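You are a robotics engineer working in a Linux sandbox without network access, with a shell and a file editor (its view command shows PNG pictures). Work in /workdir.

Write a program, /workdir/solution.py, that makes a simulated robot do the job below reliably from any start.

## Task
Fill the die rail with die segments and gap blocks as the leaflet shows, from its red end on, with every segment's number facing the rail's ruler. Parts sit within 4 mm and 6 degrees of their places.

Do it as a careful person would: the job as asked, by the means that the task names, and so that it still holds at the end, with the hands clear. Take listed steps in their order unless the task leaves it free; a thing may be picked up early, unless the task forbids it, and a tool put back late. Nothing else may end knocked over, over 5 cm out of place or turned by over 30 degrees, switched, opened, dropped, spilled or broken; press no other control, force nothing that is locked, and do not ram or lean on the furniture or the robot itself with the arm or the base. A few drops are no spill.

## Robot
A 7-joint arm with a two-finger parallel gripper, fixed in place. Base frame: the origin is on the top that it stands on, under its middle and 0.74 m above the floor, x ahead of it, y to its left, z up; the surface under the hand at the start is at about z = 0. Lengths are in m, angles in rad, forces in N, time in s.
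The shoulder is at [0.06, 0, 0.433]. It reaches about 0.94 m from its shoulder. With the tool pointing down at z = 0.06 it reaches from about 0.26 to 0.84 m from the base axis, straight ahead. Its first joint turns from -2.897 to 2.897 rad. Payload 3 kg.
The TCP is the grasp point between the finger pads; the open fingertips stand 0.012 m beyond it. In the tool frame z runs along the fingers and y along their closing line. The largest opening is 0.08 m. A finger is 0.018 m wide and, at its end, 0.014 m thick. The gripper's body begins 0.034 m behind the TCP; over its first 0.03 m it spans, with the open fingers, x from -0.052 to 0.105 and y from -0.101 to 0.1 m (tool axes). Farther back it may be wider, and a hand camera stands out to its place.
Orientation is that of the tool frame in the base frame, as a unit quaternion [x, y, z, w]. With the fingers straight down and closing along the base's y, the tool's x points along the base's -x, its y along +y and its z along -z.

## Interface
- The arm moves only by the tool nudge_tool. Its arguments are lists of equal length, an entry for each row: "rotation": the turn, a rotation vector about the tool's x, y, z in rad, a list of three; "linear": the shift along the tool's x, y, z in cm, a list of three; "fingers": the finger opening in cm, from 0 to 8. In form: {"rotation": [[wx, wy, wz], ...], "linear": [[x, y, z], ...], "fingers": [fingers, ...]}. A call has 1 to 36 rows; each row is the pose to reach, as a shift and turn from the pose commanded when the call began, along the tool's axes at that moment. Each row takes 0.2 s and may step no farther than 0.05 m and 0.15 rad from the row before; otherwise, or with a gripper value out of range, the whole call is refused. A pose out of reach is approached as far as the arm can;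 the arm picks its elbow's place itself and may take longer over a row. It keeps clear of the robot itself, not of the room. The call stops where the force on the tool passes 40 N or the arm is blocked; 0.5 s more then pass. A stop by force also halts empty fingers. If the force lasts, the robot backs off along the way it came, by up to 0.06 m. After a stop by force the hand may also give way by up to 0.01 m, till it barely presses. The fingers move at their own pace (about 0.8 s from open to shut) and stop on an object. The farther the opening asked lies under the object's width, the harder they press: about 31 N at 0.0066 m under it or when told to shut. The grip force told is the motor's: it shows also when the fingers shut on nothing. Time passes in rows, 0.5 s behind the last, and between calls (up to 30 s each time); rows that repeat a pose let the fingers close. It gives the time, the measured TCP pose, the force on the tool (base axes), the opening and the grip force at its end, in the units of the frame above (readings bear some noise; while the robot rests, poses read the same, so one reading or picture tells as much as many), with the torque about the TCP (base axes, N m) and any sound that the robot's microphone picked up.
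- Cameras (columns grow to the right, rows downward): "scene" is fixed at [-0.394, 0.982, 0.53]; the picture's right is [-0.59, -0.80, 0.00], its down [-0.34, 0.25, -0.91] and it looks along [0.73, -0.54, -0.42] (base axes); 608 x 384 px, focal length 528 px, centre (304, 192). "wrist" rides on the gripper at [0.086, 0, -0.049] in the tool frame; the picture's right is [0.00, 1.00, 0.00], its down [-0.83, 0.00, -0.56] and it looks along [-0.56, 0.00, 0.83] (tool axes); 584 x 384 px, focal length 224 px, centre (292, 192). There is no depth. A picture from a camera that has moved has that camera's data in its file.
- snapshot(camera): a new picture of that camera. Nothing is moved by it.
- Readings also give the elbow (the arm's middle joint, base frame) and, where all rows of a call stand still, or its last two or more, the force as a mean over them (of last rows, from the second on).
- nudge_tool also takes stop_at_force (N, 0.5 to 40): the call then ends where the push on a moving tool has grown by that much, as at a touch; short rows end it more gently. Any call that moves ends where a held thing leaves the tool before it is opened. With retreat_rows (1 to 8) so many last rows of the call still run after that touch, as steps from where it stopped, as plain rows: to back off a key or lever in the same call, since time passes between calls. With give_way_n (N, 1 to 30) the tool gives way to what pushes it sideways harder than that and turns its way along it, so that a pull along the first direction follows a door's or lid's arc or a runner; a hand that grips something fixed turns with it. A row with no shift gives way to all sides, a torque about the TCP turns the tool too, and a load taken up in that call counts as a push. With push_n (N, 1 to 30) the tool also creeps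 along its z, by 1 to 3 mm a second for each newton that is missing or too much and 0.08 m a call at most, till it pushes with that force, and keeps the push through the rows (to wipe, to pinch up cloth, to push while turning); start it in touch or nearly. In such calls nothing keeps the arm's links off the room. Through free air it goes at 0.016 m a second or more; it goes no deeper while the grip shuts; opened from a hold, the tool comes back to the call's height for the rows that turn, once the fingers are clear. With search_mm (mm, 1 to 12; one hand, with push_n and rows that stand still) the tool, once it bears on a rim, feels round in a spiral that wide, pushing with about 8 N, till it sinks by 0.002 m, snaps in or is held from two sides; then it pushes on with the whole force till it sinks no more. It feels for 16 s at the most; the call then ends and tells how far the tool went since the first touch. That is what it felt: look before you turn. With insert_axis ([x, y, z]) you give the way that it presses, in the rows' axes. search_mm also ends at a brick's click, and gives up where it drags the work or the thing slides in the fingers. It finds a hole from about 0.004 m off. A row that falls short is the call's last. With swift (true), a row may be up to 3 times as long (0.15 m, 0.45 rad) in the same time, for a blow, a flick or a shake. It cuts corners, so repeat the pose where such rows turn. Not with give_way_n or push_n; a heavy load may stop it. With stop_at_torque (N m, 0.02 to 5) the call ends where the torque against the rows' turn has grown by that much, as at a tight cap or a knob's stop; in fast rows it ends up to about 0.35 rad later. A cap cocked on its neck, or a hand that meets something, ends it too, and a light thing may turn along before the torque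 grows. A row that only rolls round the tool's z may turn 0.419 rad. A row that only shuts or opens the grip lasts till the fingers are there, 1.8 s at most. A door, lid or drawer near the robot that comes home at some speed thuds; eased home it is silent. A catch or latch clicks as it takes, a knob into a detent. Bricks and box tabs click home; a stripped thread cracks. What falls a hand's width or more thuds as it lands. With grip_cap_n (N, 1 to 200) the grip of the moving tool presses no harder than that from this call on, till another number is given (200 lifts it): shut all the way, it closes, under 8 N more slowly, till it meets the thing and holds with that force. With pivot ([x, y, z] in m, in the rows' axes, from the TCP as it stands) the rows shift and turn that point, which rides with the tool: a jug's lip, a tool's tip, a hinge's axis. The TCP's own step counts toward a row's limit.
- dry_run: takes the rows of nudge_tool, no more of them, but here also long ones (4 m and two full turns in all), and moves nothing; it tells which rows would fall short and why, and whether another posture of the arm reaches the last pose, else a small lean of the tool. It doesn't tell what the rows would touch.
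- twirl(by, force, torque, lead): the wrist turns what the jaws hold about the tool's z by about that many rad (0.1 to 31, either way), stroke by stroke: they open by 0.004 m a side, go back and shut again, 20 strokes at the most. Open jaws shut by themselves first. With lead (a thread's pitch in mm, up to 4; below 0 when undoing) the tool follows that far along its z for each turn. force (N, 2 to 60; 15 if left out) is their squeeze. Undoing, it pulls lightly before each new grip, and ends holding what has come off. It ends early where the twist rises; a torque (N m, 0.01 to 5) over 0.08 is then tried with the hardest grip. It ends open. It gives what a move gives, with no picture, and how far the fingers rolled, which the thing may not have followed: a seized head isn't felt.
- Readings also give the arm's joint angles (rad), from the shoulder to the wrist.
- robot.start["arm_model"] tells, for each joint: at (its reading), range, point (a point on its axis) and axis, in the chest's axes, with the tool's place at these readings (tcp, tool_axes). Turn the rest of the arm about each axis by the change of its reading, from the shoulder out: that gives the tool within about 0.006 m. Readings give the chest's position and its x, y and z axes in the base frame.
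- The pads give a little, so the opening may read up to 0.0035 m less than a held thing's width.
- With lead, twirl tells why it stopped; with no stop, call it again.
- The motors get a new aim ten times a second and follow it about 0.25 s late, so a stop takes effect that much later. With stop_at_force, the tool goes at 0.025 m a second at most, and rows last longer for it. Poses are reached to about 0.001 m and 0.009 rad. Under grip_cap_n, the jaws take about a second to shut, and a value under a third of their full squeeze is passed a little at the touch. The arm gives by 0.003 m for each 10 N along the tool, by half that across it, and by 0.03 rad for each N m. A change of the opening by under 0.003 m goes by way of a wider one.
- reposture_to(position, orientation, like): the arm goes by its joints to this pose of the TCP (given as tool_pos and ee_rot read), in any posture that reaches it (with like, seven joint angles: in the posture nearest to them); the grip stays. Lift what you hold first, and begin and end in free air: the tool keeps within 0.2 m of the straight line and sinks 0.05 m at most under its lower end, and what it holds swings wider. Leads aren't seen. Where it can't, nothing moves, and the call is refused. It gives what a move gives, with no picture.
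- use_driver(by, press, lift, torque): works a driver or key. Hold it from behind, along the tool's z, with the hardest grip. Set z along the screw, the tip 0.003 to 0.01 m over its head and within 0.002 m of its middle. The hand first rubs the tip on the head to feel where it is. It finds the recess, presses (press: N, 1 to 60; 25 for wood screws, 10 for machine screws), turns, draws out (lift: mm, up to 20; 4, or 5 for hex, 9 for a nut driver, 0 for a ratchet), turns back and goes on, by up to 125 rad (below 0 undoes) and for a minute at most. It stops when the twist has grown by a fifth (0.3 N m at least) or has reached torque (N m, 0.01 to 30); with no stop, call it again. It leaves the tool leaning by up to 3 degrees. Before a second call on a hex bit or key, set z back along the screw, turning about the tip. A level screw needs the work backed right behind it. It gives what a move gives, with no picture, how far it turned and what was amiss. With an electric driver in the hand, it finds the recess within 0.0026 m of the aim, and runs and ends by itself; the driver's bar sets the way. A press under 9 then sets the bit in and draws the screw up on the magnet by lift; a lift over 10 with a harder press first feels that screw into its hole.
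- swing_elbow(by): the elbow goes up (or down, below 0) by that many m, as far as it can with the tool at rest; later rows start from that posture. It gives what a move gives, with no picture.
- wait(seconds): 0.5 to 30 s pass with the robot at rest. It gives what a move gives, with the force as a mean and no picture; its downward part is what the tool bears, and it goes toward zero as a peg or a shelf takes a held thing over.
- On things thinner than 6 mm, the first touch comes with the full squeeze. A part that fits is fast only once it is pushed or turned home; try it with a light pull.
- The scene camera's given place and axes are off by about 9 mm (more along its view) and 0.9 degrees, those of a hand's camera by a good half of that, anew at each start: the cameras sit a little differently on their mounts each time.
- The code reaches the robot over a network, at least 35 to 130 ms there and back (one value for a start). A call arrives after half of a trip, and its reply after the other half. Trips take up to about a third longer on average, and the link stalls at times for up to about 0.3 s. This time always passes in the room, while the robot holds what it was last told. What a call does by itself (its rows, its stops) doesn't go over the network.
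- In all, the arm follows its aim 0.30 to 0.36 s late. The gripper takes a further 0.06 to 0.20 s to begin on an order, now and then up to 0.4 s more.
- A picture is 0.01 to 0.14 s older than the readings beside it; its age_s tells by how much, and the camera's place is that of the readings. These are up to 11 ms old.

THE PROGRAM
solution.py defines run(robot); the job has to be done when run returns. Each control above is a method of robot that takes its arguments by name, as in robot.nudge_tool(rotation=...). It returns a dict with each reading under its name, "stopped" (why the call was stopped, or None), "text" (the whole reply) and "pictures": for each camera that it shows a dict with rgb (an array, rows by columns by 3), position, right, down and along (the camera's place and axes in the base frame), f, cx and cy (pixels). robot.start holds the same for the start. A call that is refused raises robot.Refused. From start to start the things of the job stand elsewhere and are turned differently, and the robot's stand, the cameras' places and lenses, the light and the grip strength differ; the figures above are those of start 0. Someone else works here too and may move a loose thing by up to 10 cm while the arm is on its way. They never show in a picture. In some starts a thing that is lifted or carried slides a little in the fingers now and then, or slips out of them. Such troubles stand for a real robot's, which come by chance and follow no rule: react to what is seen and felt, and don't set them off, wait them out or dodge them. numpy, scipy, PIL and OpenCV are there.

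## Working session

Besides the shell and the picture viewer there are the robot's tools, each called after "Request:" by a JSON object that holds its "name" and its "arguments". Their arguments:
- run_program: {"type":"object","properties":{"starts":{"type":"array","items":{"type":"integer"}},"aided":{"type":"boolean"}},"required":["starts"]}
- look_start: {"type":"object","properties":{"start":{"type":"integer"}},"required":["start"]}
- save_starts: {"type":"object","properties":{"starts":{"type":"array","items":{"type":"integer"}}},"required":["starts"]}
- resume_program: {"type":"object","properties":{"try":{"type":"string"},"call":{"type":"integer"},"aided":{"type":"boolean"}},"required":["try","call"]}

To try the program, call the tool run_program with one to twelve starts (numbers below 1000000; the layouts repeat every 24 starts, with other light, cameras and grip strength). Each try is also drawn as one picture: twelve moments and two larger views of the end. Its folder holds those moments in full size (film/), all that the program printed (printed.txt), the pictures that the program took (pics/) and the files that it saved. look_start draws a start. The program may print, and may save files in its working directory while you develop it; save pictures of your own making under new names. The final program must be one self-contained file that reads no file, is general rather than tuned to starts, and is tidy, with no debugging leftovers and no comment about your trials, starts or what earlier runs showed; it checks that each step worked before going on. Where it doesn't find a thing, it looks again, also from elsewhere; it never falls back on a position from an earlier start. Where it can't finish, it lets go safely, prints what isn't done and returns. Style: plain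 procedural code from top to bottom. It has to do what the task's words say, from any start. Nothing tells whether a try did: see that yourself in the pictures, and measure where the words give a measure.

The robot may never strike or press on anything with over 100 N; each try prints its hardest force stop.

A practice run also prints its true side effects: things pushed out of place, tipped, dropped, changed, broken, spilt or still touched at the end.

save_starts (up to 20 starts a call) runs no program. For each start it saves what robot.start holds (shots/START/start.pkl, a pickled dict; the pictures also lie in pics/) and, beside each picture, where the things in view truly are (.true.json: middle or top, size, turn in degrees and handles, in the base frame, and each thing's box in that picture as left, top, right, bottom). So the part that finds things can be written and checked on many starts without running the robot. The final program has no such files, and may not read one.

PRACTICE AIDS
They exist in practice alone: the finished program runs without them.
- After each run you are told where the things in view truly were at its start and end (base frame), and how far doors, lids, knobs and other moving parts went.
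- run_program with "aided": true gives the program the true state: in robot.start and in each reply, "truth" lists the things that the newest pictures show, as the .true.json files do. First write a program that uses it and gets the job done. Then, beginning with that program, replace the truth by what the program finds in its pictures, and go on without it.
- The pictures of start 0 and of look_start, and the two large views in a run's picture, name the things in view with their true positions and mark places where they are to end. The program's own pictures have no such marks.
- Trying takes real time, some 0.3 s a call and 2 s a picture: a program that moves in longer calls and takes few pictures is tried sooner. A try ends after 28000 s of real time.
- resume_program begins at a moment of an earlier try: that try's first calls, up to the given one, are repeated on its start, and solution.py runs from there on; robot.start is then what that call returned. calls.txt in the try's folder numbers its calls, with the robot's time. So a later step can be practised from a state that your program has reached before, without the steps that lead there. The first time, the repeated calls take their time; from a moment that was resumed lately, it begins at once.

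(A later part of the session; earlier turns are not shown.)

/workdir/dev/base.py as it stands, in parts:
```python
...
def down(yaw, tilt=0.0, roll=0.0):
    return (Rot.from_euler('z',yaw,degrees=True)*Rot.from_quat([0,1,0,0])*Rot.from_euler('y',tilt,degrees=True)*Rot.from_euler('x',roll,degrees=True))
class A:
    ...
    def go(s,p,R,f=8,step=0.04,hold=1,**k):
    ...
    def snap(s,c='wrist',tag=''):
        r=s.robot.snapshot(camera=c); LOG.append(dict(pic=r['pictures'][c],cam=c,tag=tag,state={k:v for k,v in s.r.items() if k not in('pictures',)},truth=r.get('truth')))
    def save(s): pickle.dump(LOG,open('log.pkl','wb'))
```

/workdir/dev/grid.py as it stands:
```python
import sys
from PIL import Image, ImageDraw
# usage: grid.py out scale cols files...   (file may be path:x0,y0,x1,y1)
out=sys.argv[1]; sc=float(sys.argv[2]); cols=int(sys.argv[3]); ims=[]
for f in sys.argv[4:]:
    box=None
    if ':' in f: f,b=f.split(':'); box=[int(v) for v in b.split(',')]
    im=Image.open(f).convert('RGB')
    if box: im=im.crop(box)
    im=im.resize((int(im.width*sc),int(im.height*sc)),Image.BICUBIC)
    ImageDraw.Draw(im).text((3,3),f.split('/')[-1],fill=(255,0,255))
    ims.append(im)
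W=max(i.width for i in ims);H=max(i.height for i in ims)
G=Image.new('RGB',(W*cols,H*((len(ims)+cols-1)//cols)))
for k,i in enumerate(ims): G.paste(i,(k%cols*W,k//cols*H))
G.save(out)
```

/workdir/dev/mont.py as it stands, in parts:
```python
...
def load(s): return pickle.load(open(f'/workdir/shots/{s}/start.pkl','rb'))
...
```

View /workdir/dev/a.png

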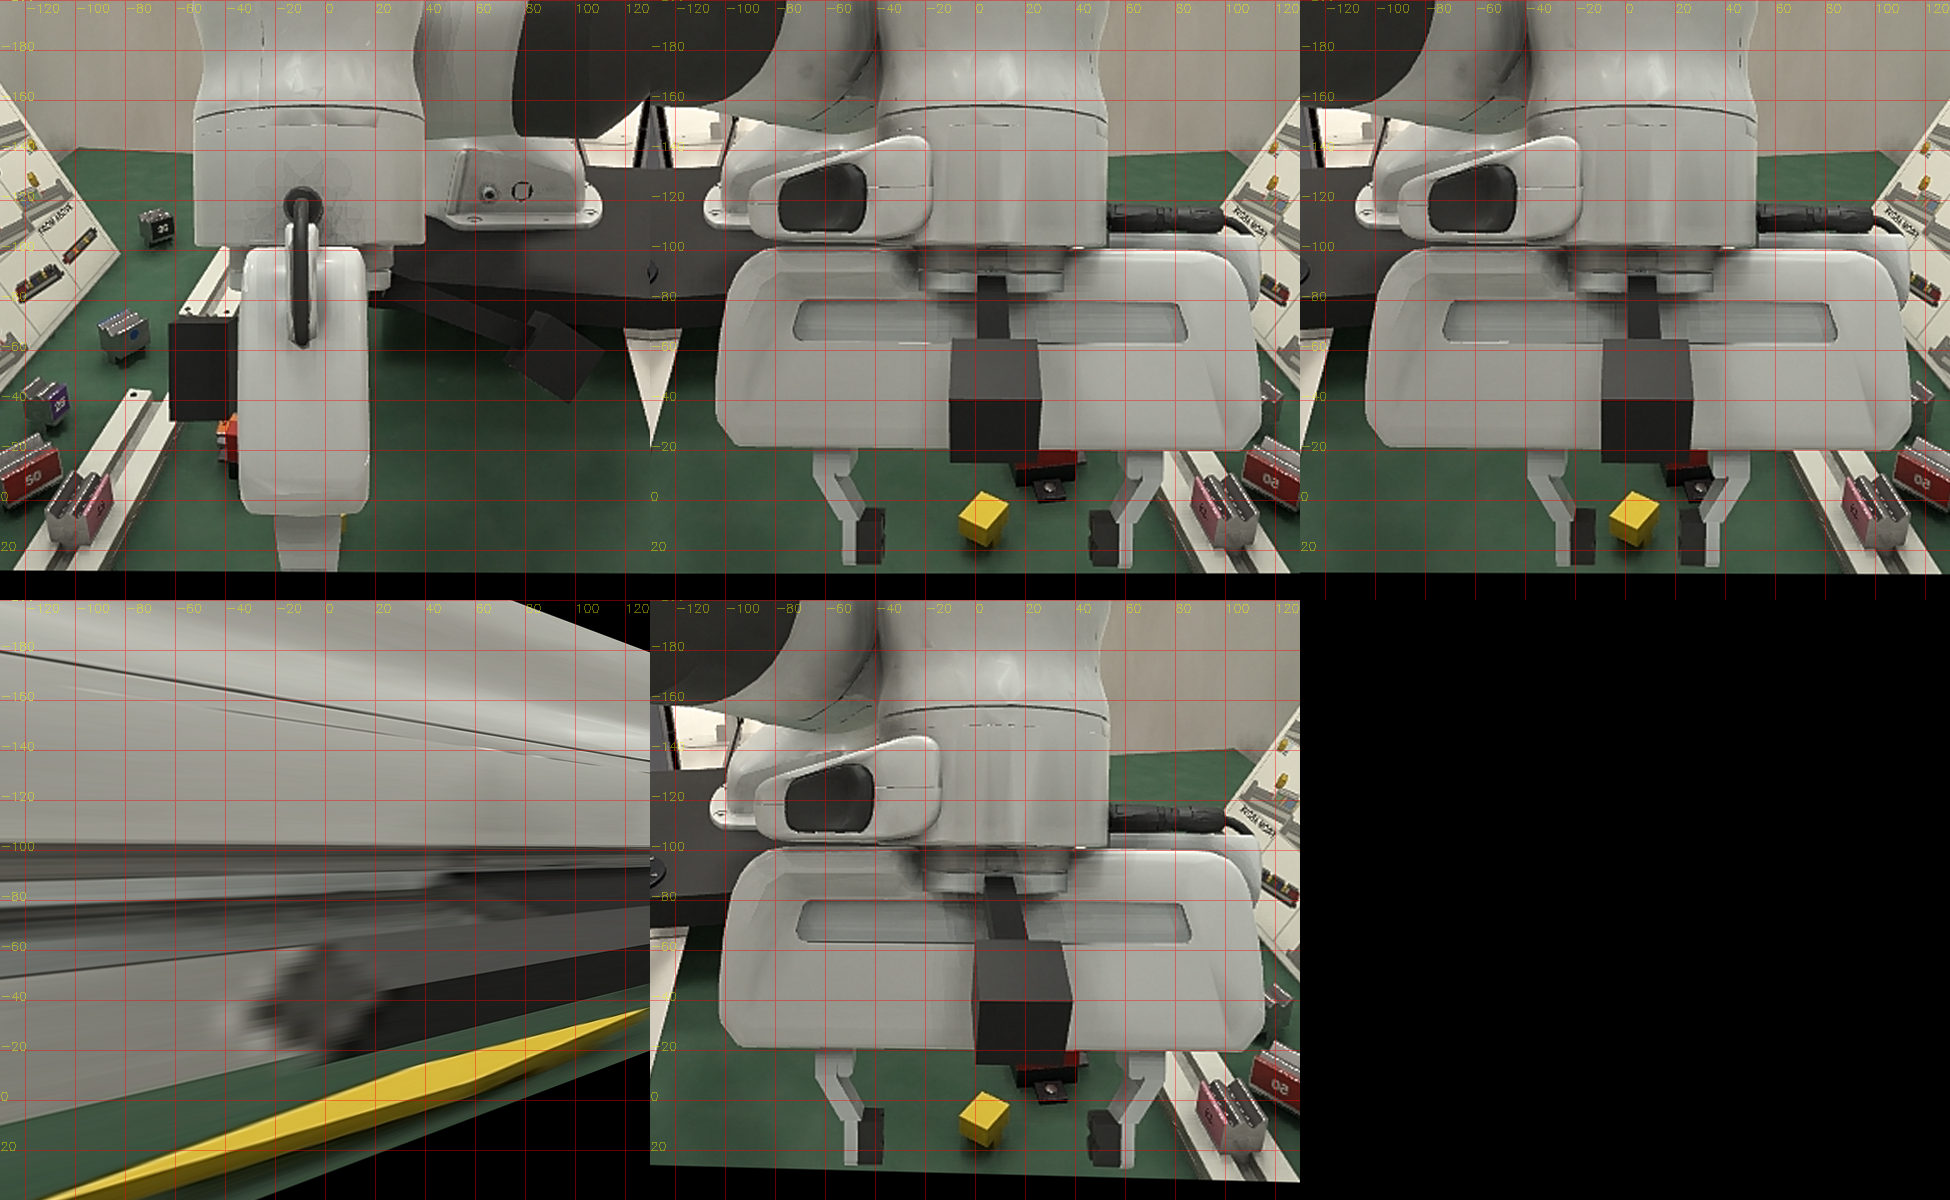

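```bash
cd /workdir; grep -E "STOP|reach|joint angles" runs/006_start34/printed.txt; cat dev/base.py > solution.py; cat >> solution.py <<'E'
def run(robot):
    a=A(robot)
    a.go([0.25,0.45,0.30],down(0))
    for p,yaw,t in [([0.30,0.35,0.25],0,0),([0.30,0.35,0.25],60,0),([0.28,0.45,0.22],120,0),([0.22,0.42,0.22],180,0),([0.22,0.30,0.22],180,0),([0.22,0.55,0.22],180,0),
                    ([0.22,0.60,0.16],180,0),([0.25,0.50,0.12],180,0),([0.22,0.30,0.12],180,0),
                    ([0.22,0.36,0.09],90,0),([0.22,0.45,0.09],90,0),([0.22,0.56,0.09],90,0),([0.30,0.50,0.12],90,0),([0.33,0.66,0.09],90,0),([0.33,0.64,0.09],90,20),([0.33,0.80,0.12],90,0),
                    ([0.22,0.62,0.12],45,0),([0.145,0.62,0.07],0,0),([0.16,0.62,0.08],0,25),([0.20,0.55,0.09],0,0),([0.20,0.40,0.09],0,20),([0.20,0.28,0.10],0,0),([0.29,0.71,0.07],0,0),([0.29,0.71,0.07],60,0),([0.33,0.4,0.30],0,0),([0.36,0.33,0.30],0,20),
                    ([0.4,0.0,0.30],0,0),([0.4,-0.1,0.15],0,0),([0.4,-0.013,0.08],-60,0),([0.33,-0.04,0.09],-90,0),([0.33,-0.06,0.25],-90,0),([0.30,0.05,0.35],0,-25)]:
        a.go(p,down(yaw,t),hold=2); a.snap(tag=str((p,yaw,t)))
    a.save()
E
```

```text
(no output)
```

Request:
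{"name": "run_program", "arguments": {"starts": [0], "aided": true}}

```text
start 0: the program ran to its end; ended at 77 s after 65 calls; force stops 0; side effects: none; picture: runs/007_start0/film.png
truly, at the start (base frame, m): red die segment middle [0.447, 0.752, 0.021], turned 26.0 degrees; white die segment middle [0.4, -0.013, 0.016], turned 103.0 degrees; gap block middle [0.279, 0.71, 0.015], turned 66.0 degrees; blue die segment middle [0.278, 0.453, 0.021], turned -109.0 degrees; orange die segment middle [0.481, 0.593, 0.021], turned -30.0 degrees; green die segment middle [0.415, 0.197, 0.021], turned -4.0 degrees; gap block middle [0.412, 0.122, 0.015], turned -115.0 degrees; purple die segment middle [0.145, 0.62, 0.021], turned 91.0 degrees; black die segment middle [0.365, 0.385, 0.021], turned 144.0 degrees; pink die segment middle [0.33, 0.64, 0.03], turned -90.0 degrees; leaflet middle [0.564, 0.328, 0.133], turned -90.0 degrees
truly, at the end (base frame, m): red die segment middle [0.447, 0.752, 0.021], turned 26.0 degrees; white die segment middle [0.4, -0.013, 0.016], turned 103.0 degrees; gap block middle [0.279, 0.71, 0.015], turned 66.0 degrees; blue die segment middle [0.278, 0.453, 0.021], turned -109.0 degrees; orange die segment middle [0.481, 0.593, 0.021], turned -30.0 degrees; green die segment middle [0.415, 0.197, 0.021], turned -4.0 degrees; gap block middle [0.412, 0.122, 0.015], turned -115.0 degrees; purple die segment middle [0.127, 0.698, 0.021], turned 91.0 degrees; black die segment middle [0.365, 0.385, 0.021], turned 144.0 degrees; teal die segment middle [0.33, -0.03, 0.03], turned -90.0 degrees; leaflet middle [0.564, 0.328, 0.133], turned -90.0 degrees
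STOP time_s: 38.4
tool_pos: [0.329, 0.7118, 0.1036]
ee_rot: [0.705, -0.703, 0.069, 0.066]
contact_force: [-1.7, -0.7, 0.4]
wrist_torque: [0.02, 0.04, 0.01]
finger_gap: 0.08
finger_force: 0.1
joint angles: [1.285, 1.473, -0.206, 0.471, 0.143, 1.382, -0.368]
elbow: [0.1651, 0.3037, 0.3809]
out of reach, approached as far as the arm can: row 3 (row 3: the arm is stretched; short by 0.024 m and 0.052 rad)
joints allow a turn about the tool's z of: [2.443, -3.316]
chest position: [-0.0, 0.0, 0.4332]
chest axes: [[1.0, 0.0, 0.0], [0.0, 1.0, 0.0], [0.0, 0.0, 1.0]]
STOP time_s: 74.3
tool_pos: [0.363, -0.0268, 0.0821]
ee_rot: [0.609, 0.793, 0.001, -0.005]
contact_force: [-0.1, 0.1, 1.0]
wrist_torque: [0.01, 0.01, -0.01]
finger_gap: 0.08
finger_force: 0.2
joint angles: [1.068, -1.723, -2.1, 2.786, -2.108, 1.539, 2.07]
elbow: [-0.0258, -0.3043, 0.344]
out of reach, approached as far as the arm can: row 3 (row 3: joint 2, 7 at its end (1 is at the shoulder); short by 0.018 m and 0.14 rad)
joints allow a turn about the tool's z of: [0.0, -6.109]
chest position: [-0.0, 0.0, 0.4332]
chest axes: [[1.0, -0.0001, 0.0], [0.0001, 1.0, 0.0], [0.0, 0.0, 1.0]]
STOP time_s: 75.7
tool_pos: [0.3569, -0.0334, 0.1044]
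ee_rot: [0.618, 0.786, 0.006, -0.004]
contact_force: [0.4, -0.7, -0.4]
wrist_torque: [-0.02, 0.01, -0.01]
finger_gap: 0.08
finger_force: 0.0
joint angles: [1.005, -1.723, -2.049, 2.834, -2.059, 1.569, 2.066]
elbow: [-0.0425, -0.2983, 0.349]
out of reach, approached as far as the arm can: row 1 (row 1: joint 2, 7 at its end (1 is at the shoulder); short by 0.011 m and 0.017 rad)
joints allow a turn about the tool's z of: [0.0, -5.934]
chest position: [-0.0, 0.0, 0.4332]
chest axes: [[1.0, 0.0, 0.0], [0.0, 1.0, 0.0], [0.0, 0.0, 1.0]]
STOP time_s: 76.8
tool_pos: [0.355, -0.0303, 0.1132]
ee_rot: [0.601, 0.799, 0.004, 0.005]
contact_force: [0.4, 0.4, -0.1]
wrist_torque: [0.0, -0.01, 0.0]
finger_gap: 0.08
finger_force: 0.0
joint angles: [1.019, -1.682, -2.023, 2.855, -2.042, 1.545, 2.053]
elbow: [-0.0371, -0.3036, 0.3608]
out of reach, approached as far as the arm can: row 1 (row 1: the arm would meet the robot's body; short by 0.017 m and 0.087 rad)
joints allow a turn about the tool's z of: [0.0, -0.524]
chest position: [-0.0, 0.0, 0.4332]
chest axes: [[1.0, 0.0, 0.0], [0.0, 1.0, 0.0], [0.0, 0.0, 1.0]]
```

```bash
cd /workdir; cat > dev/ba.py <<'E'
import pickle,numpy as np,cv2,sys
from scipy.spatial.transform import Rotation as Rot
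from scipy.optimize import least_squares
L=[e for e in pickle.load(open('runs/007_start0/log.pkl','rb')) if e['cam']=='wrist']
sift=cv2.SIFT_create(contrastThreshold=0.02,enable_precise_upscale=True)
F=[]
for e in L:
    g=cv2.cvtColor(e['pic']['rgb'],cv2.COLOR_RGB2GRAY)
    m=np.full(g.shape,255,'u1'); m[268:,60:215]=0; m[268:,375:530]=0
    k,d=sift.detectAndCompute(g,m); F.append((np.array([x.pt for x in k]),d))
    c=e['pic']; e['Rc']=Rot.from_matrix(np.c_[c['right'],c['down'],c['along']]).as_matrix(); e['pc']=np.array(c['position'])
M=[]
bf=cv2.BFMatcher()
for i in range(len(L)):
  for j in range(i):
    if np.linalg.norm(L[i]['pc']-L[j]['pc'])<0.03: continue
    for a,b in bf.knnMatch(F[i][1],F[j][1],k=2):
        if a.distance<0.7*b.distance: M.append((i,j,*F[i][0][a.queryIdx],*F[j][0][a.trainIdx]))
M=np.array(M);I=M[:,0].astype(int);J=M[:,1].astype(int)
RC=np.array([e['Rc'] for e in L]);PC=np.array([e['pc'] for e in L])
def res(x,full=False):
    dR=Rot.from_rotvec(x[3:6]).as_matrix();R=RC@dR;P=PC+RC@x[:3]
    f=224*(1+x[6])
    def ray(uv,I):
        q=(uv+0.5-[292+x[8],192+x[9]])/f; q=q*(1+x[7]*(q**2).sum(1,keepdims=True))
        v=np.c_[q,np.ones(len(q))]; v=np.einsum('nij,nj->ni',R[I],v); return v/np.linalg.norm(v,axis=1,keepdims=True)
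    a=ray(M[:,2:4],I);b=ray(M[:,4:6],J);t=P[J]-P[I];t/=np.linalg.norm(t,axis=1,keepdims=True)
    e=(np.cross(a,b)*t).sum(1)/np.sqrt((np.cross(a,t)**2).sum(1)+(np.cross(b,t)**2).sum(1))
    return e*224
for free in (6,8,10):
    x=np.zeros(10)
    for sc in (4,1,0.4):
        s=least_squares(lambda y:res(np.r_[y,np.zeros(10-free)]),x[:free],loss='cauchy',f_scale=sc,x_scale=np.array([.005]*3+[.01]*3+[.01,.01,1,1])[:free]);x[:free]=s.x
    r=res(x);print(free,x.round(5),np.degrees(x[3:6]),len(r),(abs(r)<1).mean(),np.median(abs(r)))
    if free==6: np.save('dev/cal0.npy',x[:6])
E
python3 dev/ba.py; P=runs/007_start0/pics; ls $P | grep png | tr '\n' ' '; python3 dev/grid.py dev/a.png 0.8 4 $P/0{02,04,06,08,10,12,14,16,18,20,22,24,26,28,30,32,34,36,38,40,42,44,46,48}_wrist.png
```

```text
6 [-0.00068 -0.00283  0.00046 -0.00039 -0.00688  0.00146  0.       0.
  0.       0.     ] [-0.02255562 -0.39411705  0.08347959] 3440 0.2668604651162791 25.632286612426164
8 [-0.00069 -0.0029   0.00095 -0.00064 -0.00696  0.00156 -0.00213  0.00014
  0.       0.     ] [-0.03639013 -0.39880971  0.08918729] 3440 0.26540697674418606 25.727476756531463
10 [-7.8000e-04 -2.9800e-03  1.1600e-03 -5.8000e-04 -8.0000e-03  1.5800e-03
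 -2.5600e-03  3.1000e-04 -3.3046e-01 -4.7210e-02] [-0.03319406 -0.45847629  0.0903749 ] 3440 0.26656976744186045 25.745293667381937
000_scene.png 000_wrist.png 003_wrist.png 006_wrist.png 008_wrist.png 011_wrist.png 013_wrist.png 015_wrist.png 018_wrist.png 020_wrist.png 022_wrist.png 025_wrist.png 027_wrist.png 029_wrist.png 032_wrist.png 034_wrist.png 036_wrist.png 039_wrist.png 041_wrist.png 044_wrist.png 046_wrist.png 048_wrist.png 051_wrist.png 053_wrist.png 056_wrist.png 058_wrist.png 061_wrist.png 063_wrist.png 065_wrist.png 068_wrist.png 071_wrist.png 073_wrist.png 075_wrist.png 077_wrist.png Traceback (most recent call last):
  File "/workdir/dev/grid.py", line 8, in <module>
    im=Image.open(f).convert('RGB')
       ~~~~~~~~~~^^^
    fp = builtins.open(filename, "rb")
FileNotFoundError: [Errno 2] No such file or directory: 'runs/007_start0/pics/002_wrist.png'
```

```bash
cd /workdir; P=runs/007_start0/pics; python3 dev/grid.py dev/a.png 0.62 5 $(ls $P/*_wrist.png | tail -n +2 | head -30)
```

```text
(no output)
```

View /workdir/dev/a.png

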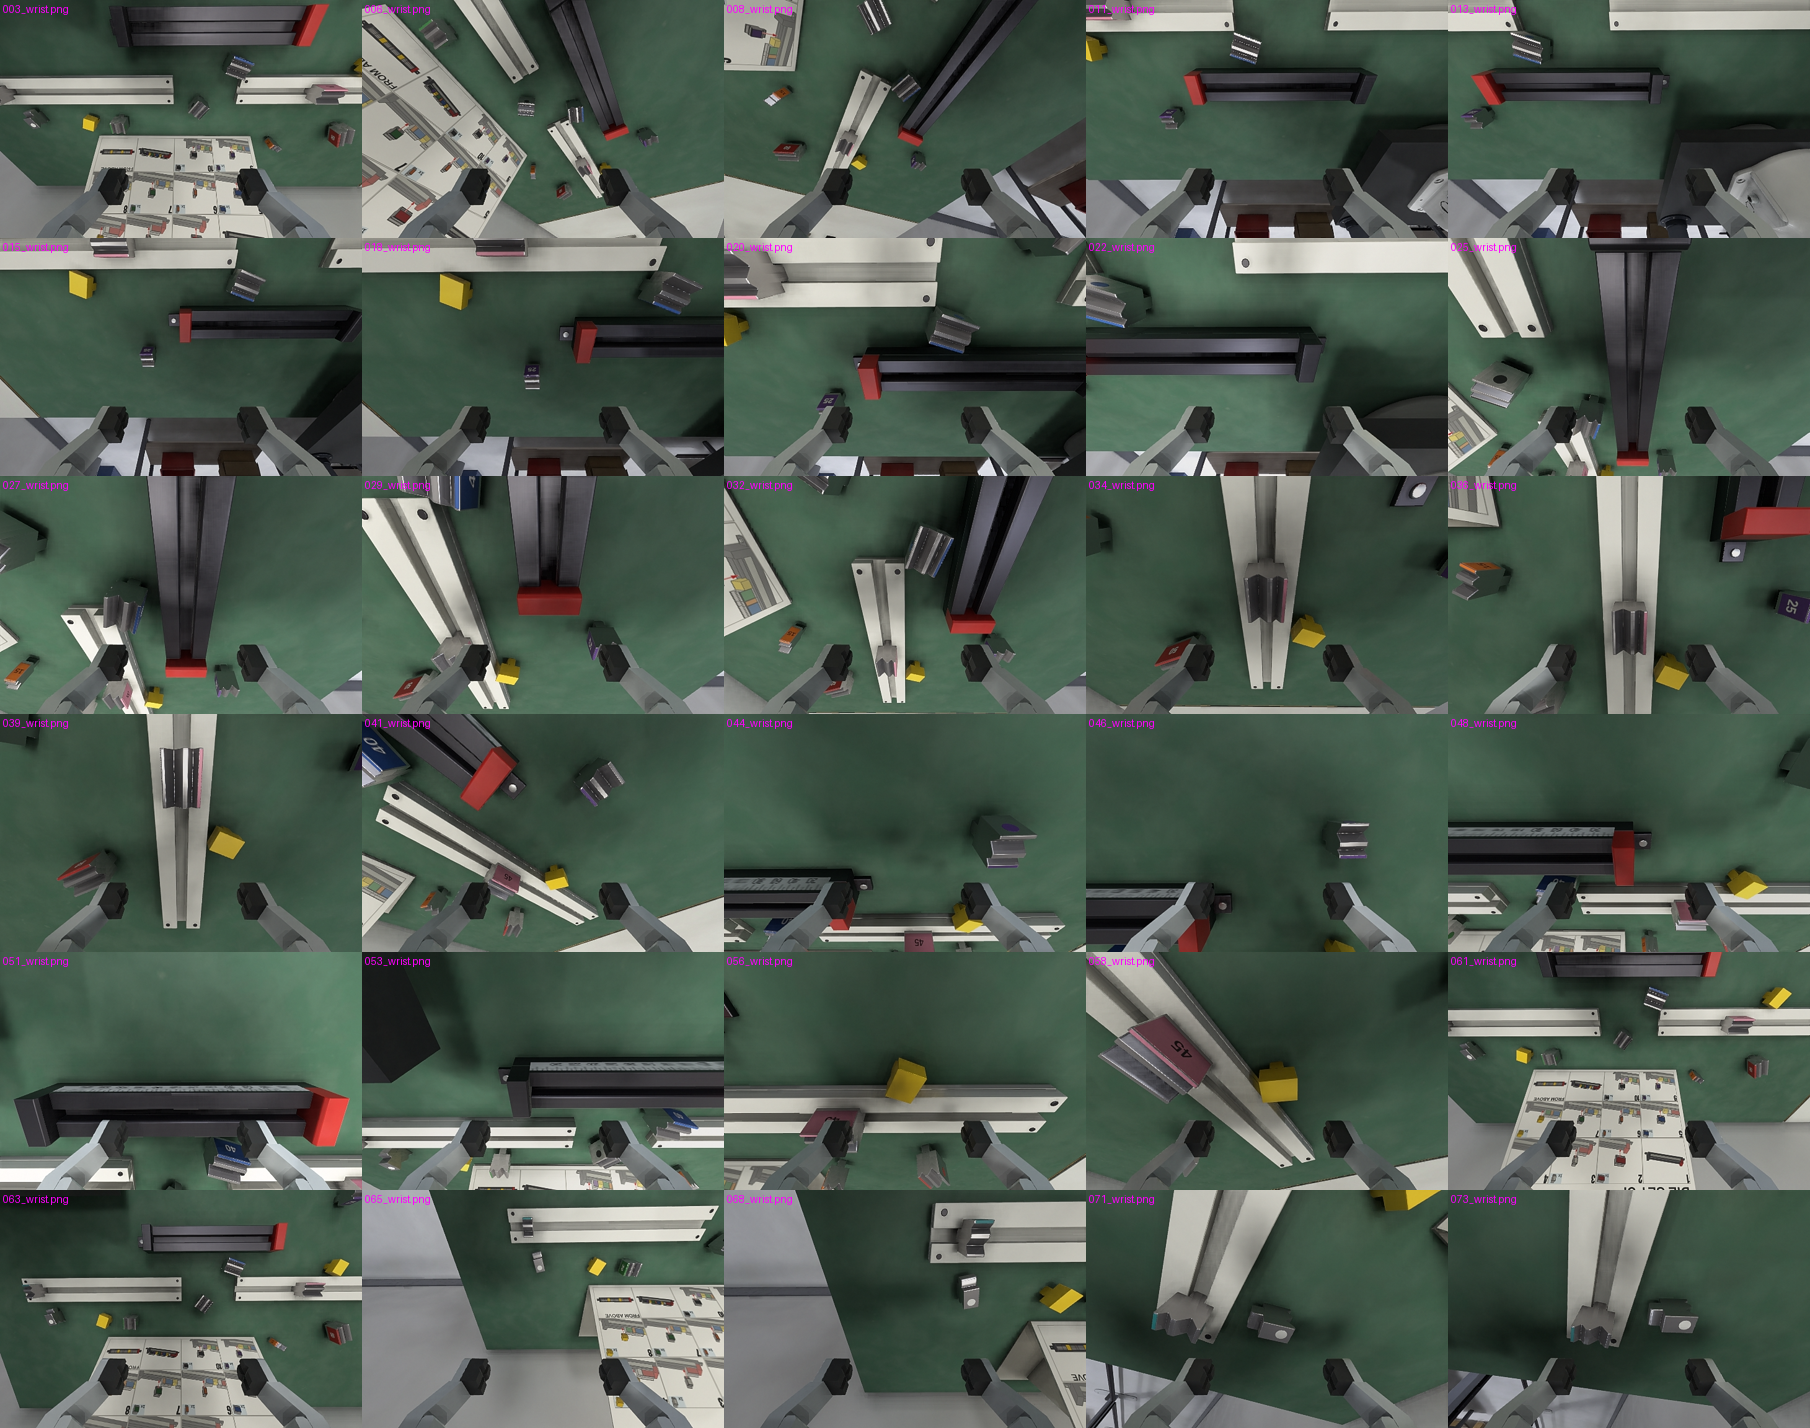

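```bash
cd /workdir; cat > dev/rect.py <<'E'
import pickle,numpy as np,cv2,sys,glob
from scipy.spatial.transform import Rotation as Rot
from PIL import Image
def load(run='007_start0',cal='dev/cal0.npy'):
    L=[e for e in pickle.load(open(f'runs/{run}/log.pkl','rb')) if e['cam']=='wrist']
    names=[int(f.split('/')[-1][:3]) for f in sorted(glob.glob(f'runs/{run}/pics/*_wrist.png'))][1:]
    x=np.load(cal) if isinstance(cal,str) else cal;V={}
    for n,e in zip(names,L):
        c=e['pic'];R=Rot.from_matrix(np.c_[c['right'],c['down'],c['along']]).as_matrix()
        V[n]=dict(rgb=c['rgb'],R=R@Rot.from_rotvec(x[3:]).as_matrix(),p=c['position']+R@x[:3])
    return V
def proj(v,P):
    q=(P-v['p'])@v['R'];return q[...,:2]/q[...,2:]*224+[291.5,191.5]
def rect(v,o,u,w,ur,wr,s=6,step=10,gam=1.0,label=''):
    a,b=np.meshgrid(np.arange(ur[0],ur[1],1/s),np.arange(wr[1],wr[0],-1/s))
    P=(np.array(o)+a[...,None]*np.array(u)+b[...,None]*np.array(w))/1000
    q=proj(v,P).astype('f4');im=cv2.remap(v['rgb'],q[...,0],q[...,1],cv2.INTER_CUBIC)
    im=(255*(im/255.)**gam).astype('u1');g=im.copy()
    for k in range(int(np.ceil(ur[0]/step))*step,int(ur[1]),step):
        x=int(round((k-ur[0])*s));cv2.line(g,(x,0),(x,9999),(255,0,0),1);cv2.putText(im,str(k),(x+1,10),0,0.35,(255,255,0));cv2.putText(g,str(k),(x+1,10),0,0.35,(255,255,0))
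    for k in range(int(np.ceil(wr[0]/step))*step,int(wr[1]),step):
        y=int(round((wr[1]-k)*s));cv2.line(g,(0,y),(9999,y),(255,0,0),1);cv2.putText(im,str(k),(0,y-1),0,0.35,(255,255,0));cv2.putText(g,str(k),(0,y-1),0,0.35,(255,255,0))
    im=cv2.addWeighted(im,.7,g,.3,0);cv2.putText(im,label,(30,25),0,0.5,(255,0,255));return im
def sheet(ims,cols,out='dev/a.png'):
    W=max(i.shape[1] for i in ims);H=max(i.shape[0] for i in ims)
    G=np.zeros((H*((len(ims)+cols-1)//cols),W*cols,3),'u1')
    for k,i in enumerate(ims): G[k//cols*H:k//cols*H+i.shape[0],k%cols*W:k%cols*W+i.shape[1]]=i
    Image.fromarray(G).save(out)
E
python3 - <<'E'
import sys;sys.path.insert(0,'dev')
from rect import *
V=load()
ims=[rect(V[71],[330,-21,0],[1,0,0],[0,0,1],[-30,30],[-5,60],8,5,0.7,'teal end'),
rect(V[73],[330,-21,0],[1,0,0],[0,0,1],[-30,30],[-5,60],8,5,0.7),
rect(V[20],[330,617.5,0],[1,0,0],[0,0,1],[-30,30],[-5,60],8,5,0.7),
rect(V[34],[330,640,51],[1,0,0],[0,1,0],[-30,30],[-32,33],8,5,0.7,'pink top'),
rect(V[39],[330,640,51],[1,0,0],[0,1,0],[-30,30],[-32,33],8,5,0.7),
rect(V[58],[314,640,0],[0,-1,0],[0,0,1],[-30,30],[-5,60],8,5,0.7),
rect(V[71],[400,-13,32],[np.cos(1.798),np.sin(1.798),0],[-np.sin(1.798),np.cos(1.798),0],[-30,30],[-32,33],8,5,0.7,'white'),
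rect(V[71],[400+10*np.cos(1.798),-13+10*np.sin(1.798),0],[-np.sin(1.798),np.cos(1.798),0],[0,0,1],[-30,30],[-15,50],8,5,0.7,'white'),
]
sheet(ims,4)
E
```

```text
(no output)
```

View /workdir/dev/a.png

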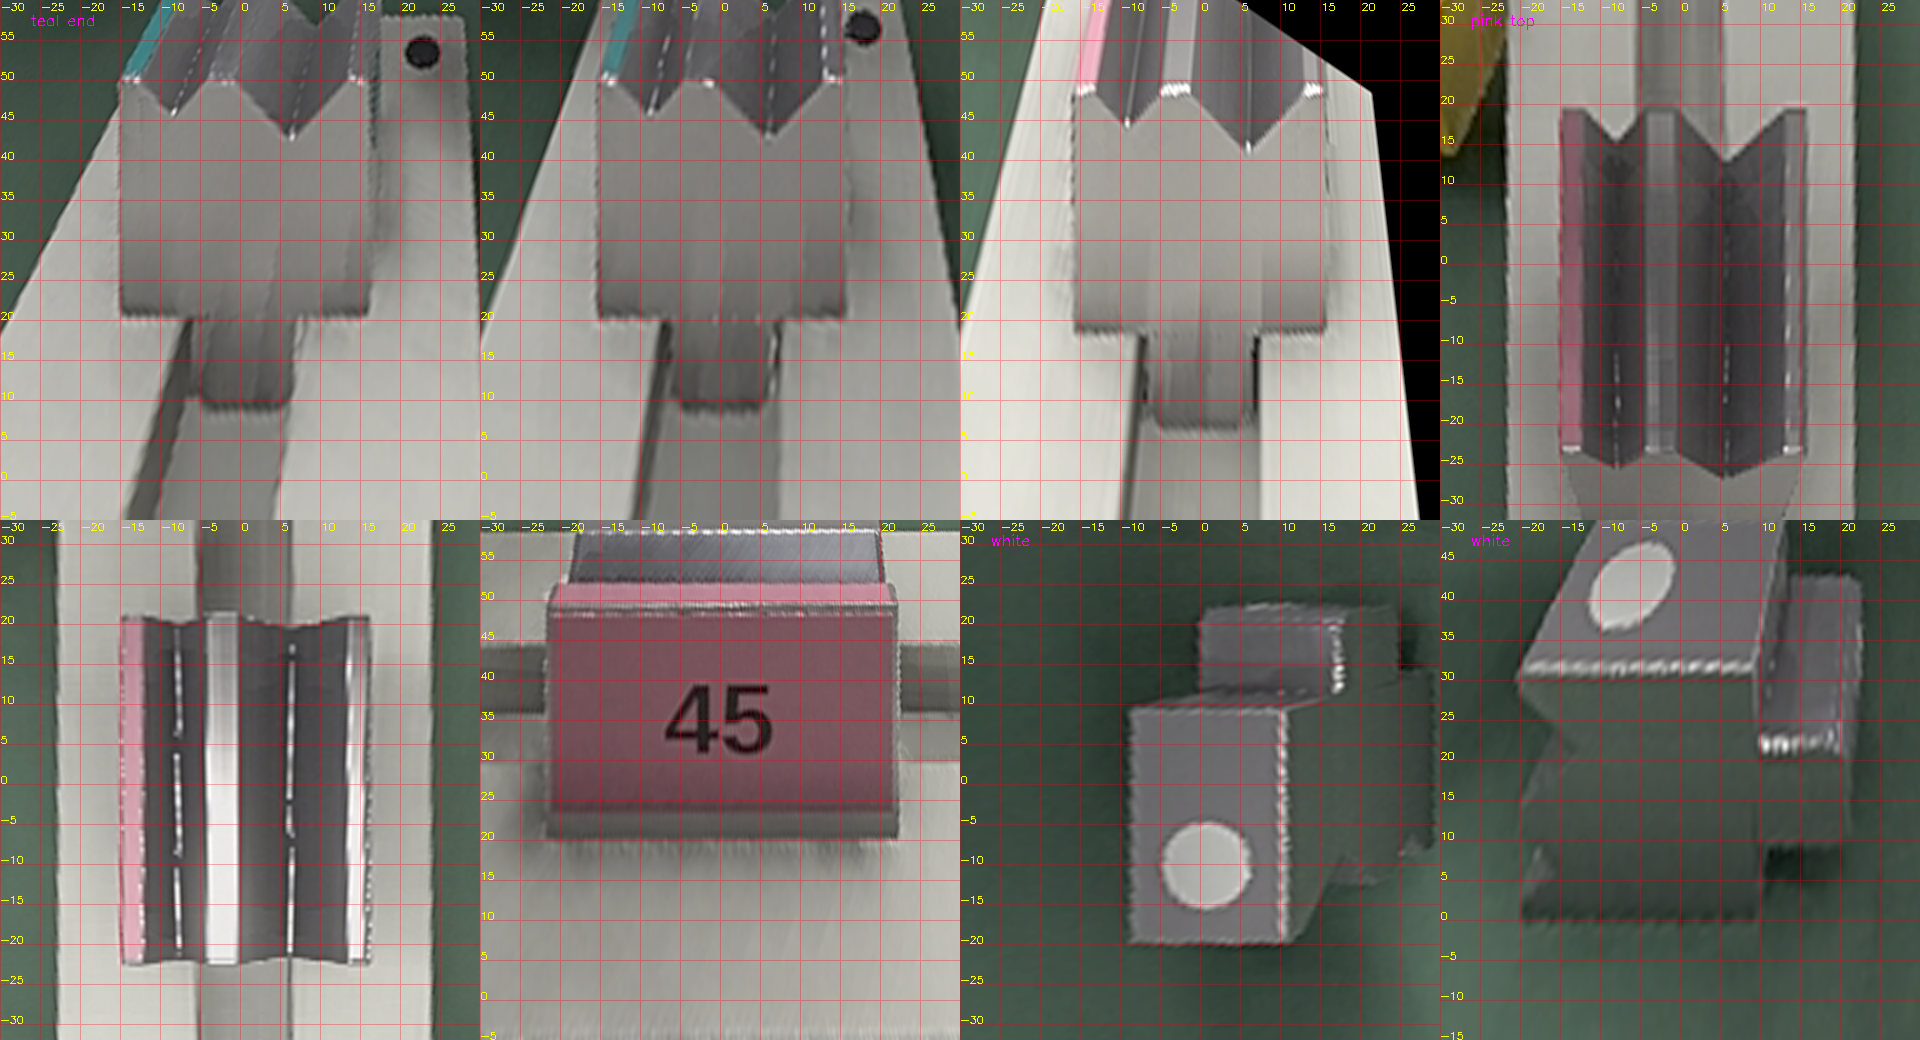

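```bash
cd /workdir; python3 - <<'E'
import sys;sys.path.insert(0,'dev')
from rect import *
V=load()
ims=[]
for n in (27,48,20,41):
    ims.append(rect(V[n],[220,540,30],[0,-1,0],[1,0,0],[-60,60],[-45,45],4,10,0.5,str(n)))
for n in (25,53,22,13):
    ims.append(rect(V[n],[220,280,30],[0,-1,0],[1,0,0],[-60,60],[-45,45],4,10,0.5,str(n)))
for n,y in ((48,540),(44,540),(53,280),(51,280)):
    ims.append(rect(V[n],[195,y,0],[0,-1,0],[0,0,1],[-60,60],[-20,70],4,10,0.5,str(n)))
sheet(ims,4)
E
```

```text
(no output)
```

View /workdir/dev/a.png

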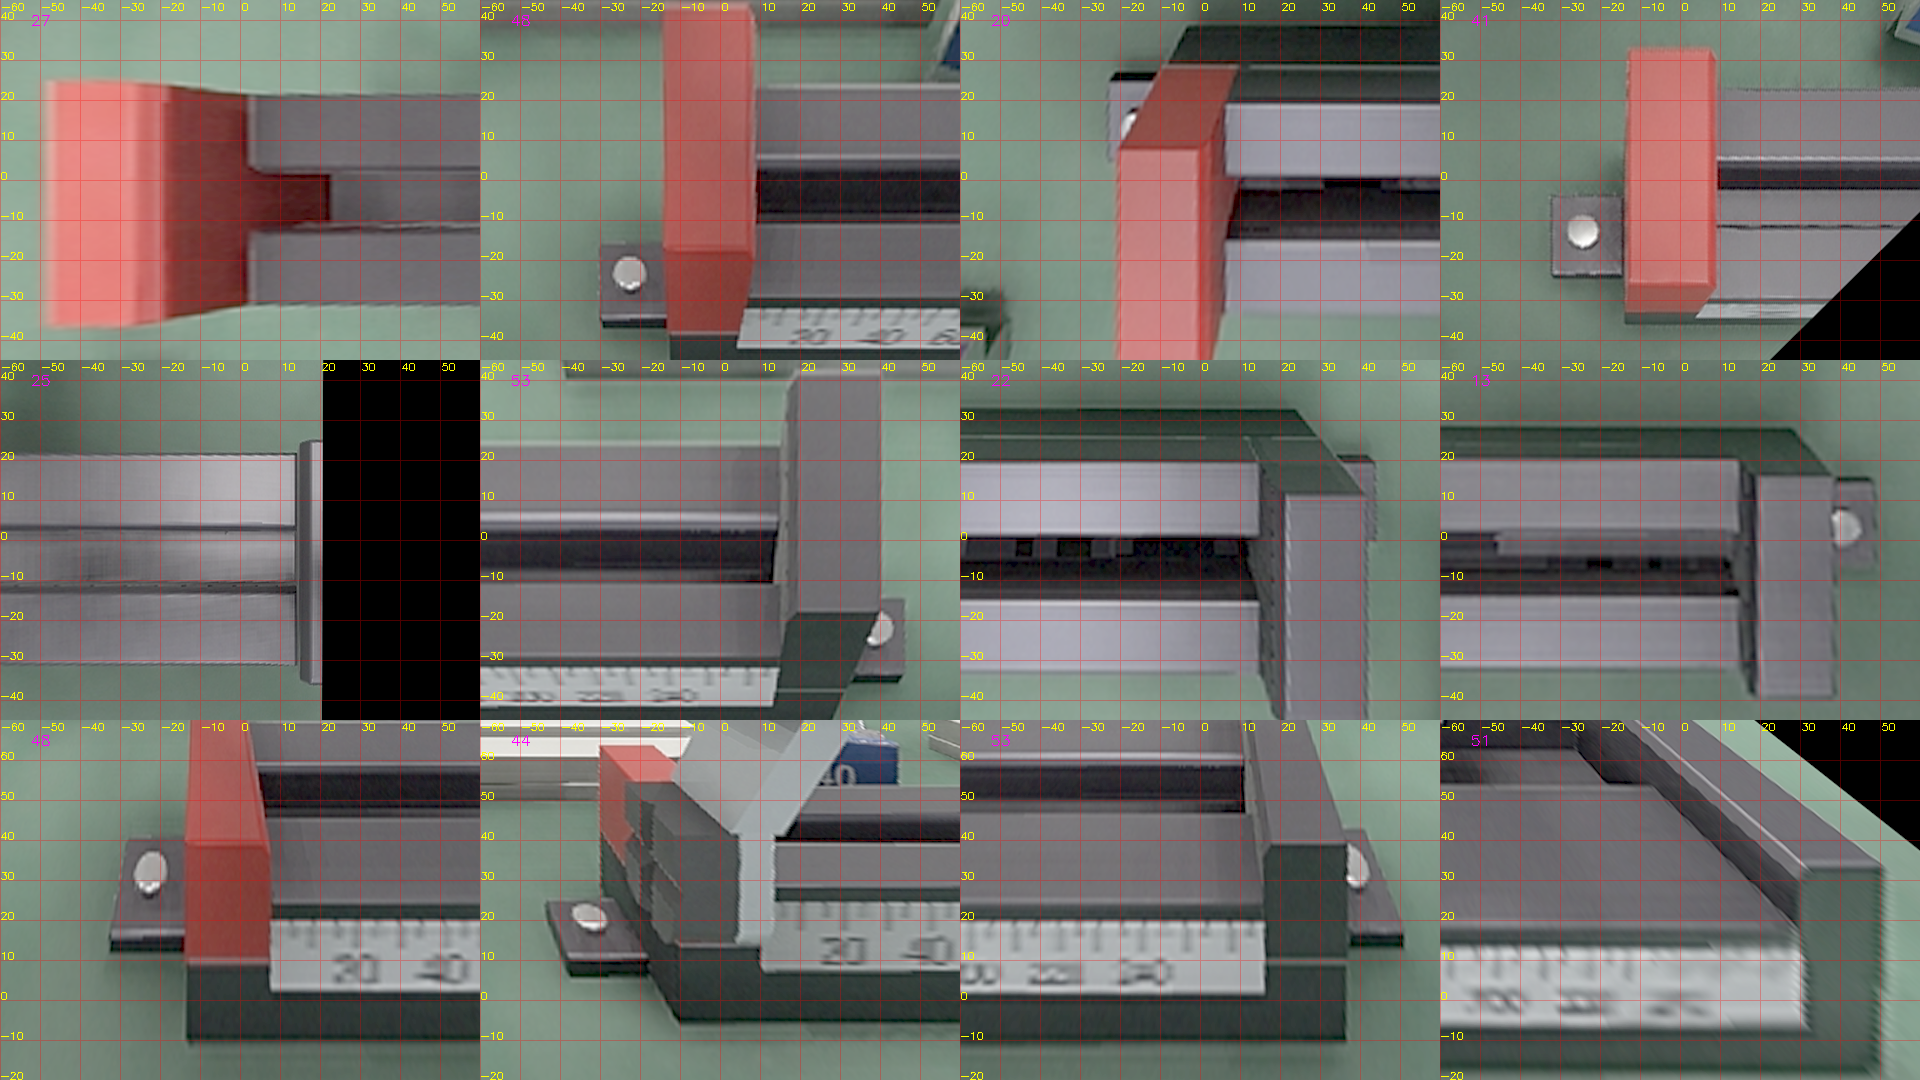

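```bash
cd /workdir; python3 - <<'E'
import pickle,numpy as np,json
for s in range(24):
    d=pickle.load(open(f'shots/{s}/start.pkl','rb'));c=d['pictures']['scene']
    P=c['position']+c['along']*(0.1-c['position'][2])/c['along'][2]
    T={}
    for k in ['scene','wrist']:
        for t in json.load(open(f'shots/{s}/pics/000_{k}.true.json'))['things']: T[tuple(t['centre'])]=t
    Q=np.array([t['centre'] for t in T.values() if t['name']!='leaflet'])
    az=np.degrees(np.arctan2(Q[:,1],Q[:,0]-.06));r=np.hypot(Q[:,1],Q[:,0]-.06)
    print(s,P[:2].round(2),'look az %.0f'%np.degrees(np.arctan2(P[1],P[0]-.06)),'parts az %.0f..%.0f r %.2f..%.2f'%(az.min(),az.max(),r.min(),r.max()),'mean',Q.mean(0)[:2].round(2))
L=pickle.load(open('runs/007_start0/log.pkl','rb'))
for e in L: print(e['tag'],e['state']['joint angles'],e['state']['tool_pos'])
print(L[0]['state'].keys(), L[0]['state']["joints allow a turn about the tool's z of"])
E
```

```text
0 [0.36 0.43] look az 55 parts az -2..82 r 0.34..0.85 mean [0.36 0.45]
1 [ 0.36 -0.19] look az -33 parts az -111..-5 r 0.18..0.67 mean [ 0.39 -0.21]
2 [ 0.36 -0.37] look az -51 parts az -71..-16 r 0.23..0.82 mean [ 0.47 -0.26]
3 [ 0.51 -0.16] look az -19 parts az -57..37 r 0.38..0.71 mean [0.51 0.04]
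4 [0.38 0.23] look az 35 parts az -7..71 r 0.23..0.79 mean [0.33 0.35]
5 [ 0.48 -0.02] look az -3 parts az -54..26 r 0.13..0.72 mean [ 0.46 -0.03]
6 [0.23 0.27] look az 58 parts az -8..90 r 0.23..0.72 mean [0.24 0.38]
7 [0.27 0.36] look az 59 parts az -1..93 r 0.24..0.83 mean [0.28 0.37]
8 [ 0.44 -0.15] look az -22 parts az -35..22 r 0.21..0.71 mean [ 0.54 -0.13]
9 [0.2  0.41] look az 71 parts az 18..88 r 0.18..0.79 mean [0.25 0.41]
10 [0.18 0.16] look az 53 parts az -46..78 r 0.20..0.56 mean [0.32 0.24]
11 [0.46 0.07] look az 10 parts az -17..67 r 0.28..0.78 mean [0.37 0.3 ]
12 [0.3  0.33] look az 53 parts az -19..81 r 0.23..0.73 mean [0.34 0.3 ]
13 [0.27 0.4 ] look az 62 parts az 4..83 r 0.27..0.74 mean [0.31 0.43]
14 [ 0.43 -0.25] look az -34 parts az -90..-18 r 0.38..0.82 mean [ 0.42 -0.34]
15 [0.46 0.18] look az 24 parts az 16..68 r 0.30..0.82 mean [0.5  0.29]
16 [0.41 0.02] look az 3 parts az -71..25 r 0.26..0.73 mean [0.5  0.01]
17 [0.27 0.39] look az 61 parts az -19..79 r 0.16..0.77 mean [0.31 0.32]
18 [ 0.19 -0.37] look az -71 parts az -93..-26 r 0.27..0.72 mean [ 0.35 -0.32]
19 [0.21 0.37] look az 69 parts az 2..83 r 0.29..0.73 mean [0.29 0.42]
20 [0.34 0.37] look az 53 parts az -2..67 r 0.34..0.84 mean [0.36 0.38]
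21 [ 0.36 -0.28] look az -43 parts az -85..-8 r 0.26..0.69 mean [ 0.36 -0.29]
22 [0.46 0.17] look az 23 parts az -38..33 r 0.24..0.80 mean [0.54 0.14]
23 [ 0.46 -0.12] look az -16 parts az -17..32 r 0.25..0.83 mean [0.46 0.13]
([0.3, 0.35, 0.25], 0, 0) [1.038, -0.024, -0.07, 2.651, -0.003, 0.515, 0.972] [0.2994, 0.3493, 0.2501]
([0.3, 0.35, 0.25], 60, 0) [1.03, -0.021, -0.061, 2.648, 0.002, 0.517, -0.08] [0.3, 0.3503, 0.2502]
([0.28, 0.45, 0.22], 120, 0) [1.089, 0.229, 0.028, 2.403, -0.021, 0.504, -0.958] [0.2789, 0.4493, 0.2201]
([0.22, 0.42, 0.22], 180, 0) [0.981, 0.124, 0.218, 2.567, -0.066, 0.459, -1.885] [0.2197, 0.4201, 0.2202]
([0.22, 0.3, 0.22], 180, 0) [0.918, -0.14, 0.185, 2.915, 0.066, 0.367, -2.101] [0.2188, 0.3, 0.2205]
([0.22, 0.55, 0.22], 180, 0) [1.084, 0.4, 0.202, 2.135, -0.138, 0.621, -1.758] [0.2196, 0.5501, 0.22]
([0.22, 0.6, 0.16], 180, 0) [1.157, 0.635, 0.154, 1.923, -0.164, 0.597, -1.724] [0.2204, 0.6003, 0.1594]
([0.25, 0.5, 0.12], 180, 0) [1.045, 0.562, 0.138, 2.229, -0.211, 0.365, -1.782] [0.2497, 0.5001, 0.1192]
([0.22, 0.3, 0.12], 180, 0) [1.0, 0.298, 0.002, 2.84, -0.319, 0.007, -1.82] [0.2202, 0.3001, 0.1203]
([0.22, 0.36, 0.09], 90, 0) [1.293, 0.468, -0.042, 2.637, 0.45, 0.044, -0.766] [0.2196, 0.3599, 0.09]
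([0.22, 0.45, 0.09], 90, 0) [1.442, 0.564, -0.147, 2.384, 0.377, 0.215, -0.625] [0.2202, 0.4498, 0.0899]
([0.22, 0.56, 0.09], 90, 0) [1.524, 0.731, -0.202, 2.018, 0.333, 0.426, -0.508] [0.2191, 0.5602, 0.0892]
([0.3, 0.5, 0.12], 90, 0) [1.374, 0.602, -0.216, 2.154, 0.307, 0.415, -0.661] [0.2981, 0.5003, 0.1203]
([0.33, 0.66, 0.09], 90, 0) [1.354, 1.019, -0.208, 1.417, 0.267, 0.735, -0.531] [0.3281, 0.6598, 0.0906]
([0.33, 0.64, 0.09], 90, 20) [1.37, 1.178, -0.271, 1.073, 0.141, 1.239, -0.421] [0.3292, 0.6395, 0.0903]
([0.33, 0.8, 0.12], 90, 0) [1.285, 1.473, -0.206, 0.471, 0.143, 1.382, -0.368] [0.329, 0.7118, 0.1036]
([0.22, 0.62, 0.12], 45, 0) [1.639, 0.794, -0.328, 1.805, 0.422, 0.611, 0.267] [0.2196, 0.6206, 0.1205]
([0.145, 0.62, 0.07], 0, 0) [1.852, 0.916, -0.41, 1.796, 0.646, 0.56, 1.03] [0.1454, 0.621, 0.07]
([0.16, 0.62, 0.08], 0, 25) [1.52, 0.895, -0.215, 1.679, 0.838, 0.866, 0.728] [0.1603, 0.6214, 0.0806]
([0.2, 0.55, 0.09], 0, 0) [1.789, 0.757, -0.415, 2.047, 0.668, 0.469, 0.866] [0.1997, 0.5504, 0.0907]
([0.2, 0.4, 0.09], 0, 20) [1.471, 0.529, -0.241, 2.4, 0.984, 0.56, 0.325] [0.1998, 0.4006, 0.0892]
([0.2, 0.28, 0.1], 0, 0) [1.463, 0.412, -0.066, 2.723, 1.433, 0.033, -0.031] [0.1987, 0.2808, 0.0989]
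([0.29, 0.71, 0.07], 0, 0) [1.56, 1.241, -0.463, 1.136, 0.583, 0.887, 1.007] [0.2902, 0.7107, 0.0704]
([0.29, 0.71, 0.07], 60, 0) [1.468, 1.201, -0.314, 1.15, 0.4, 0.846, 0.038] [0.2906, 0.7105, 0.0706]
([0.33, 0.4, 0.3], 0, 0) [1.925, 0.009, -0.948, 2.442, 0.023, 0.688, 0.958] [0.3294, 0.4, 0.2995]
([0.36, 0.33, 0.3], 0, 20) [1.768, 0.058, -1.021, 2.368, 0.342, 1.033, 0.525] [0.3591, 0.3296, 0.2992]
([0.4, 0.0, 0.3], 0, 0) [0.911, -0.703, -1.037, 2.834, -0.792, 0.892, 0.574] [0.3985, -0.001, 0.2981]
([0.4, -0.1, 0.15], 0, 0) [1.574, -0.475, -2.138, 2.723, -1.213, 0.426, 0.571] [0.3984, -0.1005, 0.1475]
([0.4, -0.013, 0.08], -60, 0) [1.484, -1.292, -2.063, 2.646, -1.873, 1.094, 2.039] [0.3984, -0.013, 0.0772]
([0.33, -0.04, 0.09], -90, 0) [1.068, -1.723, -2.1, 2.786, -2.108, 1.539, 2.07] [0.363, -0.0268, 0.0821]
([0.33, -0.06, 0.25], -90, 0) [1.005, -1.723, -2.049, 2.834, -2.059, 1.569, 2.066] [0.3569, -0.0334, 0.1044]
([0.3, 0.05, 0.35], 0, -25) [1.019, -1.682, -2.023, 2.855, -2.042, 1.545, 2.053] [0.355, -0.0303, 0.1132]
dict_keys(['stopped', 'text', 'time_s', 'tool_pos', 'ee_rot', 'contact_force', 'mean force', 'wrist_torque', 'finger_gap', 'finger_force', 'joint angles', 'elbow', "joints allow a turn about the tool's z of", 'chest position', 'chest axes', 'truth']) [1.047, -4.538]
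```

```bash
cd /workdir; python3 - <<'E'
import sys;sys.path.insert(0,'dev')
from rect import *
V=load()
ims=[]
ims.append(rect(V[63],[330,120,21],[0,-1,0],[1,0,0],[-220,220],[-45,45],2,20,1,'rack'))
ims.append(rect(V[61],[330,680,21],[0,-1,0],[1,0,0],[-220,220],[-45,45],2,20,1,'rack'))
ims.append(rect(V[53],[305,280,0],[0,-1,0],[0,0,1],[-60,60],[-10,40],4,10,1,'rack side'))
ims.append(rect(V[20],[330,490,21],[0,-1,0],[1,0,0],[-60,60],[-30,30],3,10,1,'rack'))
a=np.radians(66);u=np.array([np.cos(a),np.sin(a),0]);w=np.array([-np.sin(a),np.cos(a),0])
sheet(ims,2,'dev/a.png')
ims=[rect(V[58],np.array([279,710,0])-12.5*u,w,[0,0,1],[-30,30],[-10,40],7,5,1,'gap'),
rect(V[58],np.array([279,710,30]),u,w,[-30,30],[-25,25],7,5,1,'gap')]
for n in (53,51): ims.append(rect(V[n],[0,0,100],[0,-1,0],[1,0,0],[-220,-80],[80,200],3,10,.5,'plate'))
sheet(ims,4,'dev/b.png')
a=np.array(Image.open('dev/a.png'));b=np.array(Image.open('dev/b.png'))
ims=[rect(V[n],[467.5,328,0],[0,-1,0],[np.sin(.6109),0,np.cos(.6109)],[-230,230],[-20,340],1.9,20,1,'leaflet') for n in (61,63)]
sheet(ims,2,'dev/c.png');c=np.array(Image.open('dev/c.png'))
W=max(i.shape[1] for i in (a,b,c))
Image.fromarray(np.vstack([np.pad(i,((0,0),(0,W-i.shape[1]),(0,0))) for i in (a,b,c)])).save('dev/a.png')
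E
```

```text
(no output)
```

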